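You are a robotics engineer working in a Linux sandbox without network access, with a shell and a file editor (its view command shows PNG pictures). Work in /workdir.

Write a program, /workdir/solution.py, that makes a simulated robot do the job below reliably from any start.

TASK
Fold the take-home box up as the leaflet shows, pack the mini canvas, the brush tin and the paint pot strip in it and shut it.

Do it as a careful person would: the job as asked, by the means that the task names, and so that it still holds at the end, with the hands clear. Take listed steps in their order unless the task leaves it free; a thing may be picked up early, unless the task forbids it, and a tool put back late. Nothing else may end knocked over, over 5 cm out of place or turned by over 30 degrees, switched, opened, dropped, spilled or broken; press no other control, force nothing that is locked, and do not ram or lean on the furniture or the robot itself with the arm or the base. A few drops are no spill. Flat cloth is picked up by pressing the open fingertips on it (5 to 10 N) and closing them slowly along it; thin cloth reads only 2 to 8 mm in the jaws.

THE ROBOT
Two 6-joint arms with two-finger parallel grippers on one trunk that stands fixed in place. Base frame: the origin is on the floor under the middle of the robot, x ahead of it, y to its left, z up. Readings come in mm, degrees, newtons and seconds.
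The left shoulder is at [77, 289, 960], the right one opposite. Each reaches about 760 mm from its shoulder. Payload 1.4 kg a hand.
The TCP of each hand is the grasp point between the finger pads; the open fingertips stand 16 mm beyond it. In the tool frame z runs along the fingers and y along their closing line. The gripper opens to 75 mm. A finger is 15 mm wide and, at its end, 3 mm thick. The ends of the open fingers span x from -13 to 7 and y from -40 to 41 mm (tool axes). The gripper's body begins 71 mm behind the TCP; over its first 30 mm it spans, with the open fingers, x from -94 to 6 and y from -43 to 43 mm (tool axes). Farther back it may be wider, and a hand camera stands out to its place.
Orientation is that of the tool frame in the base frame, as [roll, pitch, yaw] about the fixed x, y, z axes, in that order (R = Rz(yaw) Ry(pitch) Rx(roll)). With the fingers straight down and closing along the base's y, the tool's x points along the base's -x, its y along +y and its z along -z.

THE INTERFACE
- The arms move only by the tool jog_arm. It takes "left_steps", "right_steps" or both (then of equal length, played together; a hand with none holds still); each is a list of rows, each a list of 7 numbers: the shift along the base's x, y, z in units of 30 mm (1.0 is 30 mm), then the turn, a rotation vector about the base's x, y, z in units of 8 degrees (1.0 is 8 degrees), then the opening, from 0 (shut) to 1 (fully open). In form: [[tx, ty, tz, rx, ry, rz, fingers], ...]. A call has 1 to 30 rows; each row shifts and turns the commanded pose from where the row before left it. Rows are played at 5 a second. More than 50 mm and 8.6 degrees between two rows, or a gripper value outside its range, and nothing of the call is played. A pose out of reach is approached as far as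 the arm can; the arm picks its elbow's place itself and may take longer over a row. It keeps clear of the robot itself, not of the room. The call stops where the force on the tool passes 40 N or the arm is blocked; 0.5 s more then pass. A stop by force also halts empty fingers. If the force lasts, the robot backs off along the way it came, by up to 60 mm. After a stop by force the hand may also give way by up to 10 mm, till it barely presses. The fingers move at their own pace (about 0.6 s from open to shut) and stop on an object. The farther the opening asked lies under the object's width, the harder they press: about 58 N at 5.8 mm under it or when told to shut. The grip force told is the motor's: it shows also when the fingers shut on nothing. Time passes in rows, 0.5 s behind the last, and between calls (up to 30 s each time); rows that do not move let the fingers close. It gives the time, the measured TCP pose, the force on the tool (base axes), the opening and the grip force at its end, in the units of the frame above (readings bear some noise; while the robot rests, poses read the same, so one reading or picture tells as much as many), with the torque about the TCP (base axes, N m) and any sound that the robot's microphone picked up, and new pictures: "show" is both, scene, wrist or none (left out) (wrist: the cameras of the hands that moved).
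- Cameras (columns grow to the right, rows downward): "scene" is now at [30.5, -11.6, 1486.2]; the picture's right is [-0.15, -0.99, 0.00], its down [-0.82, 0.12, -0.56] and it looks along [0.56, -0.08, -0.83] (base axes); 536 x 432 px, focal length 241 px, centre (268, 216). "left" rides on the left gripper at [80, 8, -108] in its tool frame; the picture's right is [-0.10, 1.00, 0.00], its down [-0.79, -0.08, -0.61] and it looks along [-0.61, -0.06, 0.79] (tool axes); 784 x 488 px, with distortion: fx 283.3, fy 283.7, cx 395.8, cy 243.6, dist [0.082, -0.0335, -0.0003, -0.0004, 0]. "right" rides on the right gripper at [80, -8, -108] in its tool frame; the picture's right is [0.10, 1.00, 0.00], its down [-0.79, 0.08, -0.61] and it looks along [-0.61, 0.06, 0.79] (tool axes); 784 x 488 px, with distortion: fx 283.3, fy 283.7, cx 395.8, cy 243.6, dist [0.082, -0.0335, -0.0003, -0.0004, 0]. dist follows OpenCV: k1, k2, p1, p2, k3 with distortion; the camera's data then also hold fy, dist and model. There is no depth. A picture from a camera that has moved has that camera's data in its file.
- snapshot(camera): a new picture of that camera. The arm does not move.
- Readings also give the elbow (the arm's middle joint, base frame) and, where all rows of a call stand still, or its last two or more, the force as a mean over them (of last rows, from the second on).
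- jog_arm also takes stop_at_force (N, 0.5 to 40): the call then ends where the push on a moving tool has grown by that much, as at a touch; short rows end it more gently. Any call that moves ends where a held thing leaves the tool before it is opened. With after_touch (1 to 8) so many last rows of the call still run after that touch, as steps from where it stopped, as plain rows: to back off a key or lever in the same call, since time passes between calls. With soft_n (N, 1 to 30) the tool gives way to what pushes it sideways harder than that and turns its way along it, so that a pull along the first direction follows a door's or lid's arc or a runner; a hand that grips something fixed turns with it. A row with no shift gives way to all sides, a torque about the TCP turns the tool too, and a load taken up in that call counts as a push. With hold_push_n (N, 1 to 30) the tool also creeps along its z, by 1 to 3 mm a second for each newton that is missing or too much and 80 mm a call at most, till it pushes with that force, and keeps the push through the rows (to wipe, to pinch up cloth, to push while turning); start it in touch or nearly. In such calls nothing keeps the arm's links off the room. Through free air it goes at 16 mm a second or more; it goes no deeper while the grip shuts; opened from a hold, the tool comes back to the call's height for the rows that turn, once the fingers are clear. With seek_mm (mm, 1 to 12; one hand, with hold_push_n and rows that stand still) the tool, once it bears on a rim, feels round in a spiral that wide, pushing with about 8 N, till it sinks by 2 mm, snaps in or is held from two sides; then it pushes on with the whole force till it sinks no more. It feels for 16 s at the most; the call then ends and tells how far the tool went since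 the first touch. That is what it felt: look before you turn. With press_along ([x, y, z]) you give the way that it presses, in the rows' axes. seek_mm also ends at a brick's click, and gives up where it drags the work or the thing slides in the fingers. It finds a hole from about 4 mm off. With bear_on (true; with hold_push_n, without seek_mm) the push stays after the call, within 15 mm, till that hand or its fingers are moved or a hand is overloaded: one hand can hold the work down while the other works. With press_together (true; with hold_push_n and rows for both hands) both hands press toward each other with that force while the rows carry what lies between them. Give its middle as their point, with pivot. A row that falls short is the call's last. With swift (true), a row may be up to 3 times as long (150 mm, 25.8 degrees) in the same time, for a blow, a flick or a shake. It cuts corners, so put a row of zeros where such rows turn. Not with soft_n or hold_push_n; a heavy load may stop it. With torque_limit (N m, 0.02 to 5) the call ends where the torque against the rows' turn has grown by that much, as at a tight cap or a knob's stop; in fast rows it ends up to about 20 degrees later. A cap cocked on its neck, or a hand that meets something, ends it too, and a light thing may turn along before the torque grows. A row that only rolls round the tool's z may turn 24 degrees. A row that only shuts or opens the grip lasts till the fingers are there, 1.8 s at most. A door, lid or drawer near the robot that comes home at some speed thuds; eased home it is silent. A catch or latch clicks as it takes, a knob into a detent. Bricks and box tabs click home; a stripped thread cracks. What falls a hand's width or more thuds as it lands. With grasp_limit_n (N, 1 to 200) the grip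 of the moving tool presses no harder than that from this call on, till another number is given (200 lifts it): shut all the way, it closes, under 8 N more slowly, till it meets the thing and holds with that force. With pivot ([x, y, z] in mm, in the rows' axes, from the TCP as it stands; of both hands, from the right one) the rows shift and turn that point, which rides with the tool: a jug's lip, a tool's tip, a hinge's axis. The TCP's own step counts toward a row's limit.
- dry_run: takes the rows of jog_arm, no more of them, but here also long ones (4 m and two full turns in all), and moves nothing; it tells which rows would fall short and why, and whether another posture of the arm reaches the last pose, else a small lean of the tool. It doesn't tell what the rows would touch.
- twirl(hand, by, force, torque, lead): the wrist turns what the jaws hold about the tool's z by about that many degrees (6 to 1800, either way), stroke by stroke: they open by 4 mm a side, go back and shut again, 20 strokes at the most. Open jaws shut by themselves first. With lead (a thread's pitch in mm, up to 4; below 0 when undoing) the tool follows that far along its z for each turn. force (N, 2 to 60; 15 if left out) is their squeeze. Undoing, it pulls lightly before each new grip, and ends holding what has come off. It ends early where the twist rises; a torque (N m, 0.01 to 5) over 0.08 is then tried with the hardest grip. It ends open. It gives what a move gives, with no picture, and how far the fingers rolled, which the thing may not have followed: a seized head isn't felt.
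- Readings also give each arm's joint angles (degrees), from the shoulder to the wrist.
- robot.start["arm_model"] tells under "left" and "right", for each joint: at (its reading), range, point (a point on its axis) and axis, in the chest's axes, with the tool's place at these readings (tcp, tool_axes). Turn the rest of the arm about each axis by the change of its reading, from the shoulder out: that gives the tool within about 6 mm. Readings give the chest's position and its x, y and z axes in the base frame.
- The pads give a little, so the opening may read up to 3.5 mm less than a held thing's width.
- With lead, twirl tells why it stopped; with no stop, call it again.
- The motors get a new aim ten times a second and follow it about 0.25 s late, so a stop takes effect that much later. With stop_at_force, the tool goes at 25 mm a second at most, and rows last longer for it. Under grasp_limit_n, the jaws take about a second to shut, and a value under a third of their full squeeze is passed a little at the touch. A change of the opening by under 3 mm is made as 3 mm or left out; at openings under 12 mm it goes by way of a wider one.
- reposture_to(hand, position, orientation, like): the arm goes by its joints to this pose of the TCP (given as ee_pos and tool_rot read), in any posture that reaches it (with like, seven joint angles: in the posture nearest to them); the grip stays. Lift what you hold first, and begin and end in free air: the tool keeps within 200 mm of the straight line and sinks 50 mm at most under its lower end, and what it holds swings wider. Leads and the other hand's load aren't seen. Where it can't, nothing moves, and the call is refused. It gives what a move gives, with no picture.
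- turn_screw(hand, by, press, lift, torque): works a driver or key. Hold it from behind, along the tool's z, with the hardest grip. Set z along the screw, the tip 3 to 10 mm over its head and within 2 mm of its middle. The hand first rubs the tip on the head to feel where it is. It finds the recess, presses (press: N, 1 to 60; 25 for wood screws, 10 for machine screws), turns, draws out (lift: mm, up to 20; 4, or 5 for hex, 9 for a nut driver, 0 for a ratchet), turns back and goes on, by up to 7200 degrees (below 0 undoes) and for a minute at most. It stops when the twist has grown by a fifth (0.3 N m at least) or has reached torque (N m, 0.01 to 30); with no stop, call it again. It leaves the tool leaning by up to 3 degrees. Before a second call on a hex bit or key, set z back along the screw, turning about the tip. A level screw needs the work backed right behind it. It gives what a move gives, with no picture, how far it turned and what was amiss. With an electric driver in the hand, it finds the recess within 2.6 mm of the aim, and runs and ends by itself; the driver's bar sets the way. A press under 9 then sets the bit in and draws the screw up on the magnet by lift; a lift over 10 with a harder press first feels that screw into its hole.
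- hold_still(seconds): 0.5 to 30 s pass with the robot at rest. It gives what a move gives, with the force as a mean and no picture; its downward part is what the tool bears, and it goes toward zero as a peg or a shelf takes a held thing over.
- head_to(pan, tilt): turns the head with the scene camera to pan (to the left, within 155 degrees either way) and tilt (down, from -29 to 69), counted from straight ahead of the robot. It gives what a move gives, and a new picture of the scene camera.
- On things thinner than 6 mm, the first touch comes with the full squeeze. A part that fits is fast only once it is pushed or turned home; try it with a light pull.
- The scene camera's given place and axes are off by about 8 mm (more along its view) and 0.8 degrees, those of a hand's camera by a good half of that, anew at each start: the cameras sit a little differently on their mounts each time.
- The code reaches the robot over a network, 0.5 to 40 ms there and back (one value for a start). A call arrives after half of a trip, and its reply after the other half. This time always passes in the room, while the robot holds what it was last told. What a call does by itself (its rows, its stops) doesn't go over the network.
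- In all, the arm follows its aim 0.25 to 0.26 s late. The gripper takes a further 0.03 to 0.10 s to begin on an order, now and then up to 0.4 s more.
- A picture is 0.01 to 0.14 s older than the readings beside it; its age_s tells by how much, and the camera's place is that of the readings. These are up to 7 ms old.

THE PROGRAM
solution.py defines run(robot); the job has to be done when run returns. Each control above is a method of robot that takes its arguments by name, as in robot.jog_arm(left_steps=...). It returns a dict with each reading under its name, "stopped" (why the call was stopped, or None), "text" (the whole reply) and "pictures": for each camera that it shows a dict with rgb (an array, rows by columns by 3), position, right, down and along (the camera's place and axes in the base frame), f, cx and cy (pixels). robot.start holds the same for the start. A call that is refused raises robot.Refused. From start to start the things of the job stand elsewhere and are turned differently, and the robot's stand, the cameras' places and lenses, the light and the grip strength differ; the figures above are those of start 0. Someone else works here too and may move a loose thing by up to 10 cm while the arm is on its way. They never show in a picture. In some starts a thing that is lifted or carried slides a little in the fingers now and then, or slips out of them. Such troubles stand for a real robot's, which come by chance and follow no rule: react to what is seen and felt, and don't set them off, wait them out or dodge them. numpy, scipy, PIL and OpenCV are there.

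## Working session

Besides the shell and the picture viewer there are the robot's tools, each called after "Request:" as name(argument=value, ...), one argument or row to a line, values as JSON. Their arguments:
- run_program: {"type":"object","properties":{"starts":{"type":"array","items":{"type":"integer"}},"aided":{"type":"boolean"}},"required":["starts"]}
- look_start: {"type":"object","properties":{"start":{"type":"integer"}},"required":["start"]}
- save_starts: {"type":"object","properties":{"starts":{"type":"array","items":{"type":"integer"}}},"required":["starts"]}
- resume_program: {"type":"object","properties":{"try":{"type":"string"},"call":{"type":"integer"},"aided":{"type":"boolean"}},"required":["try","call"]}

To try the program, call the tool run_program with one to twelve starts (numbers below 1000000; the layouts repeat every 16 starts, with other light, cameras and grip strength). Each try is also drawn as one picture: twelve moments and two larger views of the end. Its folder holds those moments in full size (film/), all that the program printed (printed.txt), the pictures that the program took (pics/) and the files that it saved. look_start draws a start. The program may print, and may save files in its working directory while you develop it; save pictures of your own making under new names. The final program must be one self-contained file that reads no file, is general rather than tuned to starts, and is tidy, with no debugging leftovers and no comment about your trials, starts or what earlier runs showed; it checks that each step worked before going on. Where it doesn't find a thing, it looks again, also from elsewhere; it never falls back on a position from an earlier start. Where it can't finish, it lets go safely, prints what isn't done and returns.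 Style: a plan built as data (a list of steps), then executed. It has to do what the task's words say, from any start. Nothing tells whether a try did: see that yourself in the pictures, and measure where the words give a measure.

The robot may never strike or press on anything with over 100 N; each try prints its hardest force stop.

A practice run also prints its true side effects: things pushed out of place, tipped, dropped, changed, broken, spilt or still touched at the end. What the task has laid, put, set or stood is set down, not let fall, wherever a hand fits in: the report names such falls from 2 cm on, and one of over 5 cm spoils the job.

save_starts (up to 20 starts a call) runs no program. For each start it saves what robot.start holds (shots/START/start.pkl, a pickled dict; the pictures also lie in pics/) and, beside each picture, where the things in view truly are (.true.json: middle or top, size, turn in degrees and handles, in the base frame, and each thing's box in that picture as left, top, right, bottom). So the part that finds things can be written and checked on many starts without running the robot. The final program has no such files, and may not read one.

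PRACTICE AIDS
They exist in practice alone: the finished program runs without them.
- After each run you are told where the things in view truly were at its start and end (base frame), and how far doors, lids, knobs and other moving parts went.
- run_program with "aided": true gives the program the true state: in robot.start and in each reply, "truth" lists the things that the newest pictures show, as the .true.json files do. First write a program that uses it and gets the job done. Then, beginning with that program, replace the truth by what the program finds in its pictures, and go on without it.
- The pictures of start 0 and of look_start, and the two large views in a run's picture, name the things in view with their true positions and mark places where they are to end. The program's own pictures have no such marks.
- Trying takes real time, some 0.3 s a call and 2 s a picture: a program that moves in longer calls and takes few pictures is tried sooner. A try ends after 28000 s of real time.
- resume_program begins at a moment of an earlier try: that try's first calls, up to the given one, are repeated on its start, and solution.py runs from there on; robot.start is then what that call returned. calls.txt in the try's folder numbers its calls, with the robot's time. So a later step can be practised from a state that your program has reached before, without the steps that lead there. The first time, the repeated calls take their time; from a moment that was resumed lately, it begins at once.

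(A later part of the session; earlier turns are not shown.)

```bash
cd /workdir/src; cat job2.py
```

```text
def overbend(rest):
    """How far a crease has to be bent so that it springs back to this angle."""
    return 22 + (rest - 6) / 0.61

def springback(angle):
    """The angle to which a crease springs back from this one."""
    return 0.61 * (angle - 22) + 6

class Folder(Handler):
    """Folds the blank into an open tub."""

    def roller(self, name, along, side):
        """Waypoints for a hand with one fingertip on the card, d inside a crease, tilted about that tip."""
        out = np.array([*FLAPS[name][1], 0.0])
        axis = np.cross(out, Z)
        hinge = np.array([*FLAPS[name][0], CARD]) + along * np.abs(axis)

        def at(d, tilt, gap, opening, press, twist=0.0, pull=0.0, raised=0.0):
            inner = hinge - d * out + (2.5 * max(sin(tilt), 0) + raised) * Z
            Q = rot(axis, tilt)
            return self.pose(inner + Q @ out * gap / 2, Q @ tool(-Z, side * axis), opening, [(inner, -press * Z - pull * out)], axis * twist)
        return at

    def bring(self, name):
        """Lays the box where the right hand can work on a panel."""
        self.free_hands()
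        self.park('left')
        self.place(*self.panel_place(name))

    def most_tilt(self, at, d, tilts):
        """The first of these tilts that the right arm can reach, and the room that its joints keep then."""
        for tilt in tilts:
            slack = self.rig.arm['right'].slack([at(d, -5, 60, 60, 0), at(d, tilt, 50, 50, 0), at(d, tilt, 15, 15, 0)])
            if slack > 3:
                break
        return tilt, slack

    def stance(self, name, d, tilts):
        """Where along a panel the right hand works best, and how far it can tilt there."""
        options = []
        for along, side in product(FLAPS[name][3], (1, -1)):
            at = self.roller(name, along, side)
            tilt, slack = self.most_tilt(at, d, tilts)
            reach = np.linalg.norm((at(d, 0, 60, 60, 0)[0] - self.rig.arm['right'].kin.point[0])[:2])
            options.append((tilt + min(slack, 10) - max(0, 275 - reach, (reach - 440) / 3) - abs(along) / 30, tilt, along, side))
        _, tilt, along, side = max(options)
        self.tell(f'stroke {name} from {self.box.angle[name]:.0f}: {tilt} {along} {side} score {_ - tilt:.0f}')
        return self.roller(name, along, side), tilt

    def untilt(self, at, d, tilt, gap, wide):
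        """Opens the fingers and stands the hand upright again, with the inner fingertip still on the card."""
        for _ in range(3):
            gaps = np.interp(np.arange(8), [0, 3], [min(gap + 6, wide), wide])
            if self.rig.move({'right': [at(d, t, g, g, 8) for t, g in zip(np.linspace(tilt, 0, 8), gaps)]}, speed=10, grasp_limit_n=200):
                return
            tilt, gap = 90 - np.degrees(np.arcsin(-self.here('right')[1][2, 2])), wide
        raise Trouble('the hand is stuck on the card')

    def pinch(self, name, at, tilt, bias):
        """Pinches a flat panel between its edge and its crease and tips it up; tells whether it came."""
        h, w, arm = 'right', FLAPS[name][2], self.rig.arm['right']
        renew = VARIANT(self)  # DEV

        def astride(gap, opening, press):
            return at((gap - w) / 2, bias, gap, opening, press, -press * gap / 2)

        def tipped(t):
            return at(-3, t, w - 4, w - 8.5 - 3.2 * renew * (t > 10), np.interp(t, [18, 45], [PRESS, 11]), np.clip(40 + 18 * t, -150, 400), 1)

        self.rig.move({h: [astride(w + 16, w + 16, 0), astride(w + 16, None, 10), astride(w + 4, w + 3, 10), astride(w + 4, None, PRESS)]}, speed=6, grasp_limit_n=35)
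        self.rig.move({h: [at(-4, bias, w - 4, w - 5, PRESS, -PRESS * (w - 4) / 2)] * 3 + [at(-4, bias, w - 4, None, PRESS, -170)] * 2})
        self.tell(f'landed {bias} v{renew} w{arm.gap - w:.1f}', h)
        way = [at(-4, bias, w - 4, w - 8.5, PRESS, -150)] + [tipped(t) for t in np.arange(-2, 26, 3)]
        came = self.rig.move({h: way}, speed=6, grasp_limit_n=18) and arm.squeeze > 5
        self.tell(f'tipped {came} w{arm.gap - w:.1f}', h, peek=True)
        if came:
            self.rig.move({h: [tipped(t) for t in np.linspace(28, tilt, 9)]}, speed=8)
            self.tell(f'top w{arm.gap - w:.1f}', h, peek=True)
            self.rig.wait(2)
        self.untilt(at, 0, tilt if came else 25, w, w + 10)
        return came

    def ratchet(self, name, at, tilt, rest, aim):
        """With one fingertip in the crease, the other finger takes the raised edge along; gives the angle that it reached."""
        h, w, arm = 'right', FLAPS[name][2], self.rig.arm['right']

        def gap_at(off):
            return w * cos(min(off, 90)) + 2.5

        gap = gap_at(min(rest, aim - tilt))
        self.rig.move({h: [at(2, 0, arm.opening, None, 11)] + [at(1, 0, gap, max(0, gap - 6), 13)] * 5}, speed=8, grasp_limit_n=14)
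        gap = min(arm.gap, gap + 6)
        self.tell(f'caught {rest:.0f}', h)
        went = self.rig.move({h: [at(1, t, gap, None, 12, min(400, 40 + 14 * t)) for t in np.linspace(4, tilt, 14)]}, speed=10)
        self.tell('tilted', h, peek=True)
        while went and arm.gap > gap_at(aim - tilt) + 2:
            gap = arm.gap
            less = max(gap_at(aim - tilt), gap - 7)
            went = self.rig.move({h: [at(1, tilt, less, max(0, less - 2), 12, 400)] * 3}, speed=8, grasp_limit_n=24) and arm.gap < gap - 2
        reached = tilt - 2 + np.degrees(np.arccos(np.clip((arm.gap - 2.5) / w, 0, 1)))
        self.rig.wait(2.5)
        self.tell(f'reached {reached:.0f}', h, peek=True)
        self.untilt(at, 1, tilt, arm.gap, w + 10)
        return reached

    def roll(self, name, at, start, aim):
        """One fingertip holds the card down well inside the crease while the other finger rolls the raised panel over."""
        h, w, arm = 'right', FLAPS[name][2], self.rig.arm['right']
        d = min(w - 5, 64 - w * cos(start))
        tilt, _ = self.most_tilt(at, d, (44, 40, 35, 30, 25, 20))
        height = min(w * sin(start), w * sin(66) - d * sin(tilt))

        def rolled(phi):
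            off = np.degrees(np.arcsin((height + d * sin(phi)) / w))
            return phi + off, min(75, w * cos(off) + d * cos(phi) + 1.4 * sin(off))

        gap = rolled(0)[1]
        way = [at(d, 0, 75, 75, 0, raised=5), at(d, 0, 75, 75, 0), at(d, 0, 75, 75, PRESS)] + [at(d, 0, gap, gap - 4, PRESS, 0, 2.5)] * 5
        for phi in np.linspace(4, tilt, 13):
            angle, gap = rolled(phi)
            way.append(at(d, phi, gap, gap - 3, PRESS, np.clip(60 + 15 * (angle - start), 0, 280), 5))
        went = self.rig.move({h: way}, speed=8, grasp_limit_n=9) and angle - tilt > 45
        self.tell(f'rolled {tilt} d{d:.0f} to {angle:.0f} g{gap:.0f}', h, peek=True)
        over = min(aim - tilt - 90, np.degrees(np.arcsin(max(0, d * cos(tilt) - 4) / w)))
        last = d * cos(tilt) - w * sin(over) + 1.4 if over < 0 else (1.4 + d * cos(tilt + over) - 3.3 * sin(tilt + over)) / cos(over)
        while went and arm.gap > last:
            gap = arm.gap
            less = max(last, gap - 5)
            went = self.rig.move({h: [at(d, tilt, less, max(0, less - 3), PRESS, 280, 5 * min(1, less / 25))] * 3}, speed=8) and arm.gap < gap - 2
        self.rig.wait(2.5)
        self.tell(f'closed g{last:.0f}', h, peek=True)
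        self.untilt(at, d, tilt, arm.gap, 75)
        self.rig.move({h: [at(d, 0, 75, 75, 0, raised=8)]}, speed=8, settle=1)

    def crease(self, name, rest):
        """The right hand bends a side, a wing or the flap up against the table, stroke by stroke."""
        self.bring(name)
        h, wide, angle = 'right', FLAPS[name][2] + 16, self.box.angle[name]
        at, tilt = self.stance(name, 0, (56, 50, 44, 40, 35, 30))
        self.approach(h, at(8 if angle < 13 else 4, -5, wide, wide, 0), wide, gap=5)
        for bias in (-5, -7, -3, -5) if angle < 13 else ():
            if self.pinch(name, at, tilt, bias):
                angle = springback(tilt + 4)
                break
            self.rig.move({h: [at(8, -5, wide, wide, 0, raised=8)]}, speed=8, settle=1)
            self.glance(h)
        for _ in range(4):
            if not 13 <= angle < min(rest, springback(tilt + 88) if tilt >= 50 else rest) - 6:
                break
            if tilt >= 50:
                angle = springback(self.ratchet(name, at, tilt, angle, min(overbend(rest), tilt + 90)))
            else:
                self.roll(name, at, angle, overbend(rest))
                angle = self.glance(h, **{name: (angle - 5, 95)})
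        self.rig.move({h: [self.here(h)]}, speed=8)
        self.lift_off(h)
        self.box.angle[name] = angle
        self.look(h, **{name: (0, min(angle + 22, 97))})

    def fold_over(self, name, rest):
        """One fingertip holds the lid down while the other turns a standing wing over till it lies almost flat on it."""
        self.bring(name)
        h, start = 'right', self.box.angle[name]
        d = min(52, 66 - FLAPS[name][2] * cos(start))
        at, tilt = self.stance(name, d, (39, 35, 31, 27, 23))
        r = d * sin(tilt) + 2

        def over(angle):
            x, z = d + r * cos(angle) + 1.4 * sin(angle), r * sin(angle) - 1.4 * cos(angle) - 2.5
            gap, push = min(75, np.hypot(x, z)), np.interp(angle, [start - 15, 140], [0, 330 / r])
            return at(d, np.degrees(np.arctan2(z, x)), gap, gap - 1.5, 17, push * (d * cos(angle) + r), 3 * sin(angle))

        self.approach(h, at(d, 0, 75, 75, 0), 75, gap=5)
        self.rig.move({h: [at(d, 0, 75, 75, 0), at(d, 0, 75, 75, 17), at(d, 10, 75, 75, 17)]}, speed=6, grasp_limit_n=200)
        for angles in np.split(np.linspace(min(start, 80) - 15, overbend(rest), 15), 3):
            self.rig.move({h: [over(a) for a in np.repeat(angles, 2)]}, speed=6)
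            self.tell(f'over {angles[-1]:.0f}', h, peek=True)
        self.rig.wait(3.5)
        self.untilt(at, d, 16, self.rig.arm[h].gap, 75)
        self.rig.move({h: [at(d - 5, 0, 75, 75, 0, raised=4)]}, speed=8)
        self.lift_off(h)
        self.box.angle[name] = rest - 3
        self.look(h, **{name: (min(start, 80) - 5, 104)})

    def turn_panel(self, at, start, aim, rest, torque, opening):
        """The right hand grips a standing panel and bends it; at(angle, opening, torque) gives its waypoints. Tells whether it held."""
        h = 'right'
        self.approach(h, at(start), opening, clear=72, gap=0)
        self.rig.move({h: [at(start, g) for g in CLOSING]}, grasp_limit_n=200)
        self.tell('grip', h)
        went = self.holds(h, CARD) and self.rig.move({h: [at(a, 0, torque * min(1, (a - start) / 21)) for a in np.linspace(start, aim, 20)]}, speed=10, settle=1)
        if went:
            self.tell('top', h)
            self.rig.wait(3)
            self.rig.move({h: [at(a) for a in np.linspace(aim, rest, 6)]}, speed=15)
        self.let_go(h, 26)
        return went

    def hold(self, h, at, tilt, press):
        """Presses the flat card down with the shut fingers, leaning away from the other hand."""
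        tip, toward = np.array([*at, CARD + 1]), 1 if h == 'left' else -1
        R = self.easiest(h, lambda R: [self.pose(tip, R)], [rot(Y, k) @ tool(lean(t, (0, toward)), X) for t in (tilt, tilt + 10) for k in (0, 10, 20, 30)])
        self.approach(h, self.pose(tip, R), 0, clear=80)
        self.rig.move({h: [self.pose(tip, R), self.pose(tip, R, None, [(tip, -press * Z)])]}, speed=5)
        self.tell('hold', h)

    def steady(self, x):
        """The left hand grips a side wall of the tub near the front and holds the tub down by it."""
        h, tip = 'left', np.array([x, -60, 40.0])
        R = self.easiest(h, lambda R: [self.pose(tip, R)], [rot(Y, k) @ tool(lean(44, (0, 1)), -Y) for k in (0, 6, 12)])
        self.approach(h, self.pose(tip, R), 44, clear=72, gap=0)
        self.rig.move({h: [self.pose(tip, R, g) for g in CLOSING if g < 44]}, grasp_limit_n=20)
        self.rig.move({h: [self.pose(tip, R, None, [(tip, -8 * Z)])]}, grasp_limit_n=20)
        self.tell('steady', h)

    def secure(self, x):
        """Has the left hand hold the box, on the side that x tells."""
        formed = self.box.angle['front'] > 70
        if 'left' not in self.busy or self.held != (x, formed):
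            self.free_hands()
            best, least = self.station(395, 372)
            self.place(best, self.box.place[1] if formed else WORK_Y - 1.4 * max(0, best - 410), least)
            self.park('right')
            if formed:
                self.steady(86.4 * x)
            else:
                self.hold('left', (55 * x, -188), 42, 18)
            self.held = (x, formed)

    def tuck(self, name, rest):
        """Grips an ear from above and turns it inward, far enough that it springs back to its place."""
        h, sx, sy, side = 'right', (1 if name[-1] == 'N' else -1), (1 if name[0] == 'b' else -1), 'side' + name[-1]
        self.secure(-sx if sy < 0 or self.box.angle['front'] > 70 else 1)
        start, aim = self.box.angle[name], overbend(rest) - 3

        def at(grip, angle, opening=0, torque=0):
            facing, tilt, ahead = grip
            Q, t = frames({side: 89, name: max(angle, ahead)})[name]
            tip = Q @ [sx * 117, sy * (128 + 10 * facing), CARD / 2] + t
            R = Q @ tool([-sx * cos(tilt), sy * sin(tilt), 0], facing * sy * Y)
            return self.pose(tip, R, opening, twist=torque * sx * sy * Z)

        grips = [(facing, tilt, ahead) for tilt in (0, -12, 12) for ahead in (0, 12, 24) for facing in (-1, 1)]
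        grip = self.easiest(h, lambda g: [at(g, a) for a in np.linspace(start, aim, 5)], grips)
        went = self.turn_panel(partial(at, grip), start, aim, rest, 170, 70)
        self.box.angle[name] = rest if went else start
        self.look(h, **{name: (rest - 30, rest + 20) if went else (-10, 120)})

    def prop(self):
        """The right hand lifts the blank by a side wall, so that the left fingers can go under the end of the front."""
        def at(side, facing, opening, raised=0):
            S = rot(X, -raised)
            tip = self.box.point(side, [FLAPS[side][1][0] * 116, 10, CARD / 2], **{side: 88})
            return self.pose(S @ (tip - 361 * Y) + 361 * Y, S @ tool(-Z, facing * Y), opening)

        grip = self.easiest('right', lambda g: [at(*g, 0)], list(product(('sideN', 'sideF'), (1, -1))))
        under = [self.pose([18, y, 14], tool(lean(58, (0, 1)), X)) for y in (-228, -183)]
        self.approach('left', under[0], 0, clear=50, gap=2)
        self.approach('right', at(*grip, 50), 50, clear=72, gap=0)
        self.rig.move({'right': [at(*grip, g) for g in CLOSING if g < 50]}, grasp_limit_n=200)
        if not (self.holds('right', CARD) and self.rig.move({'right': [at(*grip, 0, 3.5)]}, speed=8, settle=1)):
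            raise Trouble('the blank does not come up')
        self.tell('lifted', 'right')
        self.rig.move({'left': under[1:]}, speed=8, settle=1)
        self.tell('under', 'left')
        self.rig.move({'right': [at(*grip, 0, 2.5)]}, speed=8)
        self.let_go('right', 30)

    def bend_top(self):
        """Creases the wall top, with the front wall held flat."""
        h, R = 'left', tool(lean(58, (0, 1)), X)

        def lift(top):
            Q, t = frames({'top': top})['inner']
            flat = np.array([18, -186, 0.0])
            local = flat + finger_points(0) @ R.T @ Q
            tip = Q @ (flat - local[inside(PANELS['inner'][3], local), 2].max() * Z) + t
            return self.pose(np.maximum(tip, [-999, -999, 12]), R, 0)

        self.free_hands()
        self.park(h)
        self.place(*self.front_place())
        self.prop()
        self.look('right', front=(0, 0))
        self.hold('right', (22, -124), 14, 18)
        self.rig.follow(h, [lift(a) for a in np.linspace(28, 88, 7)], 10, tries=2)
        self.tell('up', h)
        self.rig.wait(3)
        self.rig.move({h: [lift(a) for a in (70, 50, 30)]}, speed=15)
        self.let_go('right', 0)
        self.box.angle.update(front=0, inner=1)
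        self.look('right', top=(0, 90))

    def raise_front(self):
        """The left fingers push the front wall upright while the right hand holds the bottom down."""
        h, R = 'left', tool(lean(58, (0, 1)), X)

        def lift(front, out):
            return self.pose(np.maximum(self.box.point('front', [18, -91.6 - out, -4], front=front), [-99, -999, 9]), R, 0)

        self.hold('right', (18, 20), 22, 22)
        if h not in self.busy:
            self.approach(h, lift(0, 100), 0, clear=90, gap=4)
        path = ((0, 68), (4, 62), (9, 58), (15, 54), (24, 50), (34, 48), (45, 46), (56, 45), (67, 45), (77, 45), (84, 45), (90, 45))
        self.rig.follow(h, [lift(*point) for point in path], 10, tries=2)
        self.tell('up', h)

    def curl(self):
        """With one finger outside the upright front wall, the other rolls the wall top and the inner wall over the ears; tells whether they went."""
        h, rest, upright = 'left', self.box.angle['top'] + self.box.angle['inner'], tool(-Z, X)

        def span(curl, opened=1.0, push=0, inward=0):
            top = min(curl, 92)
            upper = self.box.point('inner', [18, -187, -1], front=90, top=top, inner=curl - top)
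            lower = self.box.point('front', [18, -126, -1], front=90)
            lower[2] = min(lower[2], upper[2] - np.interp(curl, [105, 135], [10, 0]))
            Q, gap = rot(X, min(np.degrees(np.arctan2(*(upper - lower)[:0:-1])), 58)), opened * np.linalg.norm(upper - lower)
            brace = np.r_[lower[:2], np.interp(curl, [115, 135], [32, 48])]
            return self.pose(lower + gap / 2 * Q @ Y, Q @ upright, gap, [(upper, push * np.array([0, cos(curl), -sin(curl)])), (brace, (inward - push * cos(curl)) * Y)])

        self.rig.move({h: [span(rest, s, 0, 8) for s in (0.2, 0.4, 0.6, 0.8, 1, 1, 1)]}, speed=8)
        self.tell('open', h, peek=True)
        for curl, push, inward in ((60, 3, 7), (75, 6, 5), (90, 9, 4), (100, 11, 4), (110, 12, 4), (120, 12, 4), (130, 11, 4), (145, 10, 3), (160, 8, 3)):
            if curl > rest:
                self.rig.follow(h, [span(curl, 1, push * min(1, 0.3 + (curl - rest) / 40), inward)], 5, within=4, tries=2)
                self.tell(f'curl {curl} x={self.rig.arm[h].extra @ self.box.R}', h, peek=True)
        lag = self.rig.follow(h, [self.pose([18, -81, 18], upright, 26, [(np.array([18, -81, 40]), 2 * Y - 3 * Z)])], 9, within=4, tries=3)
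        self.tell('low', h, peek=True)
        return abs(lag[2]) < 14

    def astride(self, y, z, opening, press=0):
        """The left fingers on either side of the front wall."""
        tip = np.array([18, y, z])
        return self.pose(tip, tool(-Z, X), opening, [(tip, -press * Z)])

    def iron(self):
        """Squeezes the double wall at its foot and strokes it downward, which drives the tabs into their slots."""
        h, at = 'left', self.astride
        self.rig.move({h: [at(-83, 20, 22)] * 3}, speed=6, settle=1, grasp_limit_n=30)
        for y, gap in ((-85, 18), (-87, 13), (-88, 0), (-88, 0)):
            self.rig.move({h: [at(y, 20, gap)] * 4})
        self.tell('shut', h, peek=True)
        if not self.fast():
            self.rig.move({h: [at(-88, 24, 14)] * 4}, grasp_limit_n=11)
            self.rig.move({h: [at(-88, 24, 0)] * 6})
            self.rig.move({h: [at(-88, 12, 0, press) for press in (8, 14, 19) for _ in range(4)]}, speed=4)
            self.tell('ironed', h, peek=True)

    def bear_down(self):
        """Lays the edges of the open left fingers over the front wall and presses on its top."""
        h, R, tip = 'left', tool(lean(58, (0, 1)), -Y), np.array([0, -77, 53.0])
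        self.approach(h, self.pose(tip + 6 * Z, R), 75, clear=80, gap=4)
        for press in (0, 14, 22):
            if not self.fast():
                self.rig.move({h: [self.pose(tip, R, None, [(np.array([0, -85, 56]), -press * Z)])] * 3}, speed=6)
                self.tell(f'bear {press}', h, peek=True)
        self.let_go(h)

    def hooked(self):
        return self.box.angle['front'] > 78 and self.box.angle['top'] + self.box.angle['inner'] > 160

    def close_front(self):
        """Raises the front wall, rolls it over the ears and clicks its tabs home."""
        if 'left' not in self.busy:
            self.place(*self.front_place())
        if self.hooked():
            self.park('right')
            self.approach('left', self.astride(-86, 45, 34), 34, clear=75, gap=0)
            rolled = True
        else:
            self.raise_front()
            self.ck('u')  # DEV
            rolled = self.curl()
        if rolled:
            self.iron()
        self.let_go('left', 34)
        self.free_hands()
        self.box.angle.update(front=88, top=48, inner=130, sideN=86, sideF=86, fearN=89, fearF=89)
        if not self.fast():
            self.park('left')
            self.look('right', front=(0, 98), inner=(0, 135))
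            if self.hooked():
                self.park('right')
                self.bear_down()
        self.park('left')
        self.look('right')
```

```bash
cd /workdir/src; cat job3.py plan0.py plan.py devjob.py b.sh
```

```text
class Job(Folder):
    """Packs the tub and shuts its lid."""

    def present(self):
        self.free_hands()
        self.park('left')
        x, least = self.station(385, 370)
        self.place(x, PACK_Y, least)
        self.park('right')
        self.find_items(self.view('scene'), ITEMS)

    def packed(self, name):
        """Whether a thing lies in the tub, clear of where the wings and the flap will come."""
        x, y, yaw = self.items[name]
        corners = ((np.c_[footprint(name), np.zeros(4)] @ rot(Z, yaw).T + [x, y, TABLE] - self.box.t) @ self.box.R)[:, :2]
        return np.abs(corners[:, 0]).max() < 75 and -70 < corners[:, 1].min() and corners[:, 1].max() < 88

    def pack(self, name):
        """Lays a thing in its slot; if neither hand can do it in one go, the left one brings it nearer first."""
        self.free_hands()
        x, y, _ = self.box.t + self.box.R @ [SLOTS[name], 14, 0]
        slot = [(x, y, self.box.place[2] + turn) for turn in (90, 270)]
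        for _ in range(4):
            if any(self.carry(h, name, slot) for h in ('right', 'left')):
                return
            stage = np.array([max(self.near + 70, 330), self.box.place[1] + 175])
            self.shift(name, stage, stage[1] - 55, self.rig.arm['right'].kin.point[0][:2])
        raise Trouble(f'no hand gets the {name} into the box')

    def raise_lid(self):
        """Grips the flap and lifts the lid by it, which creases the back wall."""
        h, start = 'right', self.box.angle['back']

        def at(slant, back, opening=0, pull=0.0, short=0.0):
            Q, t = self.box.frames(back=back)['flap']
            tip = Q @ [0, 342 + short, CARD / 2] + t
            return self.pose(tip, rot(X, -0.08 * back) @ Q @ tool([-sin(slant), -cos(slant), 0], X), opening, [(tip, pull * Q[:, 1])])

        self.secure(1)
        aim, slant = self.easiest(h, lambda c: [at(c[1], a) for a in np.linspace(start, c[0], 5)], list(product((88, 80, 72), (25, 35, 15, 45))))
        self.approach(h, at(slant, start, short=32), 30, clear=66, gap=0)
        self.rig.move({h: [at(slant, start, 30)]}, speed=8, settle=1)
        self.rig.move({h: [at(slant, start, g) for g in CLOSING if g < 30]}, grasp_limit_n=200)
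        self.tell('grip', h)
        if self.holds(h, CARD) and self.rig.move({h: [at(slant, a, 0, min(2, a / 10)) for a in np.linspace(start, aim, 14)]}, speed=12, settle=1):
            self.tell('up', h, peek=True)
            self.rig.wait(3)
            self.rig.move({h: [at(slant, a) for a in np.linspace(aim, 38, 8)]}, speed=15)
            self.box.angle['back'] = 36
        self.let_go(h, 30, back=30)
        self.park(h)
        self.let_go('left')
        self.look('left', back=(0, 60), lid=(-8, 15), flap=(0, 90))

    def lid_pose(self, back, lid, push=0.0, brace=0.0, away=0.0):
        """One finger against the lid's outer face; the other comes to lie behind the back wall as the lid shuts."""
        total = back + lid
        Q, t = frames({'back': back, 'lid': lid})['lid']
        if total < 90:
            front = Q @ [0, 316, -2.5 - away] + t - 45 * Z
        else:
            front = Q @ [0, 144.4 + np.interp(total, [90, 115, 140, 158, 180], [126, 120, 70, 66, 72]), -2.5 - away] + t
        tilt = np.interp(total, [90, 140, 158, 180], [22, 38, 32.6, 12])
        rear = front + 75 * np.array([0, cos(tilt), -sin(tilt)])
        R = rot(X, -tilt) @ rot(Y, np.interp(total, [60, 130], [25, 0])) @ tool(-Z, X)
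        return self.pose((front + rear) / 2, R, 75, [(front, push * Q[:, 2]), (rear, -brace * Y)])

    def fork(self, y, z, gap, inward=0.0, press=0.0):
        """The left fingers, leaning low and one over the other, with the upper tip at y and z."""
        upper, down = np.array([10, y, z]), -gap * np.array([0, cos(58), sin(58)])
        return self.pose(upper + down / 2, tool(lean(58, (0, 1)), X), gap, [(upper + down / 2, inward * Y), (upper, -press * Z)])

    def see_lid(self):
        """Finds the half-shut lid and its flap with the left hand's camera and the head's."""
        self.box.angle['back'] = 89
        fit = self.track([self.view('left'), self.view('scene')], dict(lid=(40, 92), flap=(40, 100)), 18)
        self.tell('lid seen', fit=fit)
        self.box.place = fit.box.place
        self.box.angle.update({name: fit.box.angle[name] for name in ('lid', 'flap')})
        return self.box.angle['lid']

    def swing_lid(self):
        """The left fingers hold the tub by its front wall while the right hand pushes the back wall upright and the lid over."""
        self.approach('left', self.fork(-105, 64, 20), 20, clear=80, gap=0)
        self.rig.move({'left': [self.fork(-84, 64, 20)]}, speed=6, settle=1)
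        self.rig.move({'left': [self.fork(-84, 55, 20), self.fork(-84, 55, 20, 0, 11), self.fork(-83, 55, 20, 3.5, 11)]}, speed=5)
        self.tell('fork', 'left', peek=True)
        back, lid = self.box.angle['back'], self.box.angle['lid']
        behind = max(0, self.box.point('flap', [0, 361, 0])[1] - self.box.point('flap', [0, 316, 0])[1]) + 18
        p, R = self.lid_pose(back, lid)[:2]
        self.approach('right', (p + self.box.R @ Y * behind, R), 75, clear=self.box_height() + 10, gap=0)
        way = [*np.linspace((back, lid), (90, max(lid, 15)), 7), *np.linspace((90, max(lid, 15)), (90, max(lid, 40)), 5)[1:]]
        self.rig.move({'right': [self.lid_pose(b, l, np.interp(b + l, [back + lid, 116], [0, 3])) for b, l in way for _ in range(2)]}, speed=10)
        self.tell('over', 'right', peek=True)
        for lid in (50, 58, 65):
            self.rig.follow('right', [self.lid_pose(90, lid, 4.5, 1)], 5, within=3, tries=3)
            self.tell(f'L{lid} x={self.rig.arm["right"].extra @ self.box.R}', 'right', peek=True)
        self.box.angle.update(back=89, lid=65, bearN=90, bearF=90)

    def tuck_flap(self):
        """The upper left finger turns the flap in behind the front wall while the right hand brings the lid down."""
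        h, aim = 'right', 65
        self.rig.move({'left': [self.fork(-84, 55, 20), self.fork(-88, 60, 20), self.fork(-122, 66, 20), self.fork(-125, 80, 33)]}, speed=10, settle=1)
        for _ in range(3):
            lid = self.see_lid()
            if 66 < lid < 74:
                break
            aim += np.clip(70.5 - lid, -8, 8)
            self.rig.follow(h, [self.lid_pose(90, aim, 4.5, 1)], 7, within=2, tries=3)
            self.tell(f'L{aim:.0f} x={self.rig.arm[h].extra @ self.box.R}', h, peek=True)
        if not 62 < lid < 77:
            raise Trouble('the lid does not come down')
        start = self.box.angle['flap']
        face = [self.box.point('flap', [0, 346, -2], flap=a)[1:] for a in np.linspace(start, 104, 5)]
        self.rig.move({'left': [self.fork(face[0][0] - 10, face[0][1] + 5, 33)]}, speed=8, settle=1)
        self.rig.move({'left': [self.fork(*at, 33, 2 * k) for k, at in enumerate(face) for _ in range(2)],
                       h: [self.lid_pose(90, aim, 4.5 + k, 1 + k) for k in range(5) for _ in range(2)]}, speed=8)
        self.tell('pushed', 'left', peek=True)
        self.rig.follow('left', [self.fork(-74, max(face[-1][1] - 5, 64), 33, 8)], 6, tries=3)
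        self.tell('in', 'left', peek=True)
        for lid, push, z in ((75, 11, 63), (79, 15, 59), (82, 20, 59)):
            self.rig.move({'left': [self.fork(-76, z, 33, 10)] * 4, h: [self.lid_pose(90, lid, push, 5)] * 4}, speed=6)
            self.tell(f'lid{lid}', h, peek=True)
        self.rig.move({'left': [self.fork(-84, 60, 33, 3), self.fork(-120, 66, 33)], h: [self.lid_pose(90, 86, 16)]}, speed=6)
        self.tell('out', h, peek=True)

    def shut_lid(self):
        """Brings the lid down with its wings inside the side walls and its flap behind the front wall, and presses it home."""
        h = 'right'
        self.free_hands()
        self.swing_lid()
        self.ck('l')  # DEV
        self.tuck_flap()
        self.rig.move({h: [self.lid_pose(90, 91, 18)] * 4}, speed=8)
        self.tell('home', h, peek=True)
        self.rig.move({'left': [self.fork(-120, 105, 0), self.fork(-58, 100, 0), self.fork(-58, 57, 0)] + [self.fork(-58, 57, 0, 0, 12)] * 3}, speed=10)
        self.tell('pressed', 'left', peek=True)
        self.rig.wait(4)
        self.rig.move({h: [self.lid_pose(90, 90), self.lid_pose(90, 90, away=70)], 'left': [self.fork(-58, 57, 0), self.fork(-58, 110, 0)]}, speed=8)
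        self.box.angle.update(back=89, lid=90, flap=88, bearN=90, bearF=90)
        self.park(*HANDS)
        self.rig.wait(8)
        self.look('left', back=(30, 91), lid=(0, 98))

    def bent(self, **least):
        return all(self.box.angle[name] > angle for name, angle in least.items())
Step = namedtuple('Step', 'what action args done tries', defaults=((), None, 3))

def perform(job, step):
    """Tries a step until its check passes."""
    trouble = 'it did not come out right'
    for _ in range(step.tries):
        if step.done and step.done(job):
            return
        try:
            step.action(job, *step.args)
            if not step.done:
                return
        except Trouble as reason:
            trouble = reason
            job.tell(f'TROUBLE {reason}')
            with suppress(Trouble):
                job.start_over()
    if not (step.done and step.done(job)):
        raise Trouble(trouble)

def bending(what, action, name, rest, least, tries):
    return Step(what, action, (name, rest), lambda job: job.bent(**{name: least}), tries)

PLAN = [
    Step('find the blank and the things to pack', Job.survey),
    Step('find the hands', Job.find_hands),
    Step('make room', Job.make_room, done=lambda job: not job.in_the_way(), tries=4),
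    Step('lay the blank straight', Job.lay_straight),
    Step('calibrate the left hand', Job.calibrate, ('left',)),
    Step('calibrate the right hand', Job.calibrate, ('right',)),
    bending('fold the far side up', Job.crease, 'sideF', 75, 68, 5),
    bending('fold the near side up', Job.crease, 'sideN', 75, 68, 5),
    bending('turn the near back ear in', Job.tuck, 'bearN', 95, 78, 4),
    bending('turn the far back ear in', Job.tuck, 'bearF', 95, 78, 4),
    bending('turn the far front ear in', Job.tuck, 'fearF', 84, 68, 4),
    bending('turn the near front ear in', Job.tuck, 'fearN', 82, 68, 4),
    Step('crease the wall top', Job.bend_top, done=lambda job: job.bent(top=27), tries=4),
    Step('fold the front wall up and roll it over the ears till the tabs click', Job.close_front, done=Job.fast, tries=3),
    bending('fold the flap in', Job.crease, 'flap', 70, 58, 5),
    bending('fold the far wing up', Job.crease, 'wingF', 80, 64, 5),
    bending('fold the far wing in', Job.fold_over, 'wingF', 95, 87, 3),
    bending('fold the near wing up', Job.crease, 'wingN', 80, 64, 5),
    bending('fold the near wing in', Job.fold_over, 'wingN', 95, 87, 3),
    bending('keep the near back ear in', Job.tuck, 'bearN', 96, 88, 2),
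    bending('keep the far back ear in', Job.tuck, 'bearF', 96, 88, 2),
    Step('bring the tub within reach of both hands', Job.present),
    *(Step(f'pack the {name}', Job.pack, (name,), lambda job, name=name: job.packed(name), 5) for name in SLOTS),
    Step('fold the back wall up', Job.raise_lid, done=lambda job: job.bent(back=18)),
    Step('shut the lid', Job.shut_lid, done=lambda job: job.box.angle['back'] + job.box.angle['lid'] > 174, tries=4),
]
def _tell(self, tag, h=None, fit=None, item=None, peek=False):
    spy = self.rig.robot
    if peek and spy.truth: spy.snapshot(camera=h)
    f = lambda v, k=0: ','.join(f'{x:.{k}f}' for x in np.atleast_1d(v))
    out = f'{spy.n} {tag}'
    if fit is not None:
        out += f' [{f(fit.hits)}|{f(100 * fit.share)}%]'
        if tag.endswith('aim'): out += f' {h[0]} {f(fit.moved[-6:], 1)}'
        elif 'take-home box' in spy.truth:
            b = spy.truth['take-home box']
            off = fit.box.place - [*b['centre'][:2], b['yaw'] % 360]
            if spy.__dict__.get('offset') is None or tag.startswith('table'): spy.offset = off
            bad = {k: (fit.box.angle[k], v) for k, v in spy.angles().items() if abs(fit.box.angle[k] - v) > 3.5}
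            out += f' off={f(off - spy.offset, 1)} ' + ' '.join(f'{k}:{a:.0f}/{v:.0f}' for k, (a, v) in bad.items())
        else:
            out += f' {f(fit.box.place)} ' + ' '.join(f'{k}={a:.0f}' for k, a in fit.box.angle.items() if abs(a - spy.told.get(k, 0)) > 3)
            spy.told.update({k: a for k, a in fit.box.angle.items() if abs(a - spy.told.get(k, 0)) > 3})
    elif h is not None:
        a, Rb, tb = self.rig.arm[h], self.box.R, self.box.t
        p, R = a.true(); pg, Rg = self.here(h)
        out += f" {h[0]} {f(Rb.T @ (p + R @ TIP - tb))} e={f(Rb.T @ (p - pg))}/{f(Rb.T @ rotvec(R @ Rg.T))} F={f(Rb.T @ a.force)} g={a.gap}/{self.rig.reply[h + '_finger_force']:.0f}"
    if item is not None:
        out += f' at {f(self.items[item])}'
        if item in spy.truth: out += f" true {f(spy.truth[item]['centre'])},{spy.truth[item]['yaw'] % 180:.0f}"
    print(out, spy.state())
Worker.tell = _tell
Worker.ck = lambda self, name: self.rig.robot.ckpt(name)

LOOKS = []
def _record():
    view, look, register = Worker.view, Worker.look, Worker.register
    def v(self, name, doubt=None):
        w = view(self, name, doubt)
        LOOKS.append(dict(kind='view', n=self.rig.robot.n, name=name, doubt=w.doubt[::3], cam=deepcopy(vars(w.cam)), prior=self.box and deepcopy(vars(self.box)), truth=self.rig.robot.angles(), tbox=self.rig.robot.truth.get('take-home box'), offset=self.rig.robot.__dict__.get('offset')))
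        return w
    def l(self, *hands, **k):
        LOOKS.append(dict(kind='look', n=self.rig.robot.n, hands=hands, k=k))
        return look(self, *hands, **k)
    v.__name__, l.__name__ = 'view', 'look'
    Worker.view, Worker.look = v, l
_record()

def dev(robot, steps):
    import contextlib, io, sys, time, re
    began = time.strftime('%X')
    text = io.StringIO()
    with contextlib.redirect_stdout(sys.stdout if 'MOCK' in globals() else text):
        spy, rig, st = begin(robot)
        job = spy.job = Job(rig)
        if st:
            vars(job).update(st['job'])
            job.box = Box(*st['job']['box']['place'], st['job']['box']['angle'])
        end, fails = 'END', []
        try:
            for step in steps:
                if isinstance(step, str):
                    spy.ckpt(step)
                    continue
                if not isinstance(step, Step):
                    step = Step(str(step[0]), step[0] if callable(step[0]) else getattr(Job, step[0]), step[1:], None, 1)
                if step in PLAN and PLAN.index(step) > 2: spy.ckpt(str(PLAN.index(step)))
                print(f'== {step.what[:40]} t={getattr(spy, "time", 0) if "time" in vars(spy) else 0:.0f}')
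                now = vars(spy).get('time', 0)
                if 'SKIP' in globals() and SKIP(step, now, job):
                    print('skipped'); continue
                try:
                    perform(job, step)
                except Trouble as e:
                    if not re.search(globals().get('GO_ON', 'xxx'), step.what): raise
                    print(f'FAILED but going on: {e}'); fails.append(step.what[:22])
                if 'AFTER' in globals(): AFTER(step)
        except Exception as e:
            traceback.print_exc(file=sys.stdout)
            end = f'FAILED {step.what}: {e!r}'[:150]
        end += f' {fails} t={vars(spy).get("time", 0):.0f}'
        print(end)
        spy.save()
        if 'MOCK' not in globals(): pickle.dump(LOOKS, open('looks.pkl', 'wb'))
    open('log.txt', 'w').write(text.getvalue() + f"real {began} - {time.strftime('%X')}\n")
    print(end)

def VARIANT(job):
    job.pinches = getattr(job, 'pinches', int(job.rig.robot.start['left_ee_pos'][0])) + 1
    return job.pinches % 2
#!/bin/bash
# b.sh "RUN:start:CK ..."|-  < run-body ; S="layouts for the mock"
cd /workdir/src; cat > cur.py
if [ "$1" = "-" ]; then echo > resume.py; else python3 - $1 <<'P'
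import sys,glob,base64,zlib,pickle
out=[]
for spec in sys.argv[1:]:
    r=spec.split(':'); d=glob.glob(f'/workdir/runs/{int(r[0]):03d}_start{r[1]}')[0]
    b=open(f'{d}/ck_{r[2]}.pkl','rb').read()
    out.append(base64.b64encode(zlib.compress(b)).decode())
    print(d.split('/')[-1],'call',pickle.loads(b)['n'])
open('resume.py','w').write('RESUME = %r\n'%out)
P
fi
cat head.py kin.py cam.py model.py see.py things.py arm.py const.py job1.py job2.py job3.py plan0.py plan.py spy.py devjob.py resume.py cur.py > ../solution.py; python3 -m py_compile ../solution.py
OMP_NUM_THREADS=1 OPENBLAS_NUM_THREADS=1 python3 mock.py $S 2>&1 | tail -${TAIL:-25} | cut -c1-200
```

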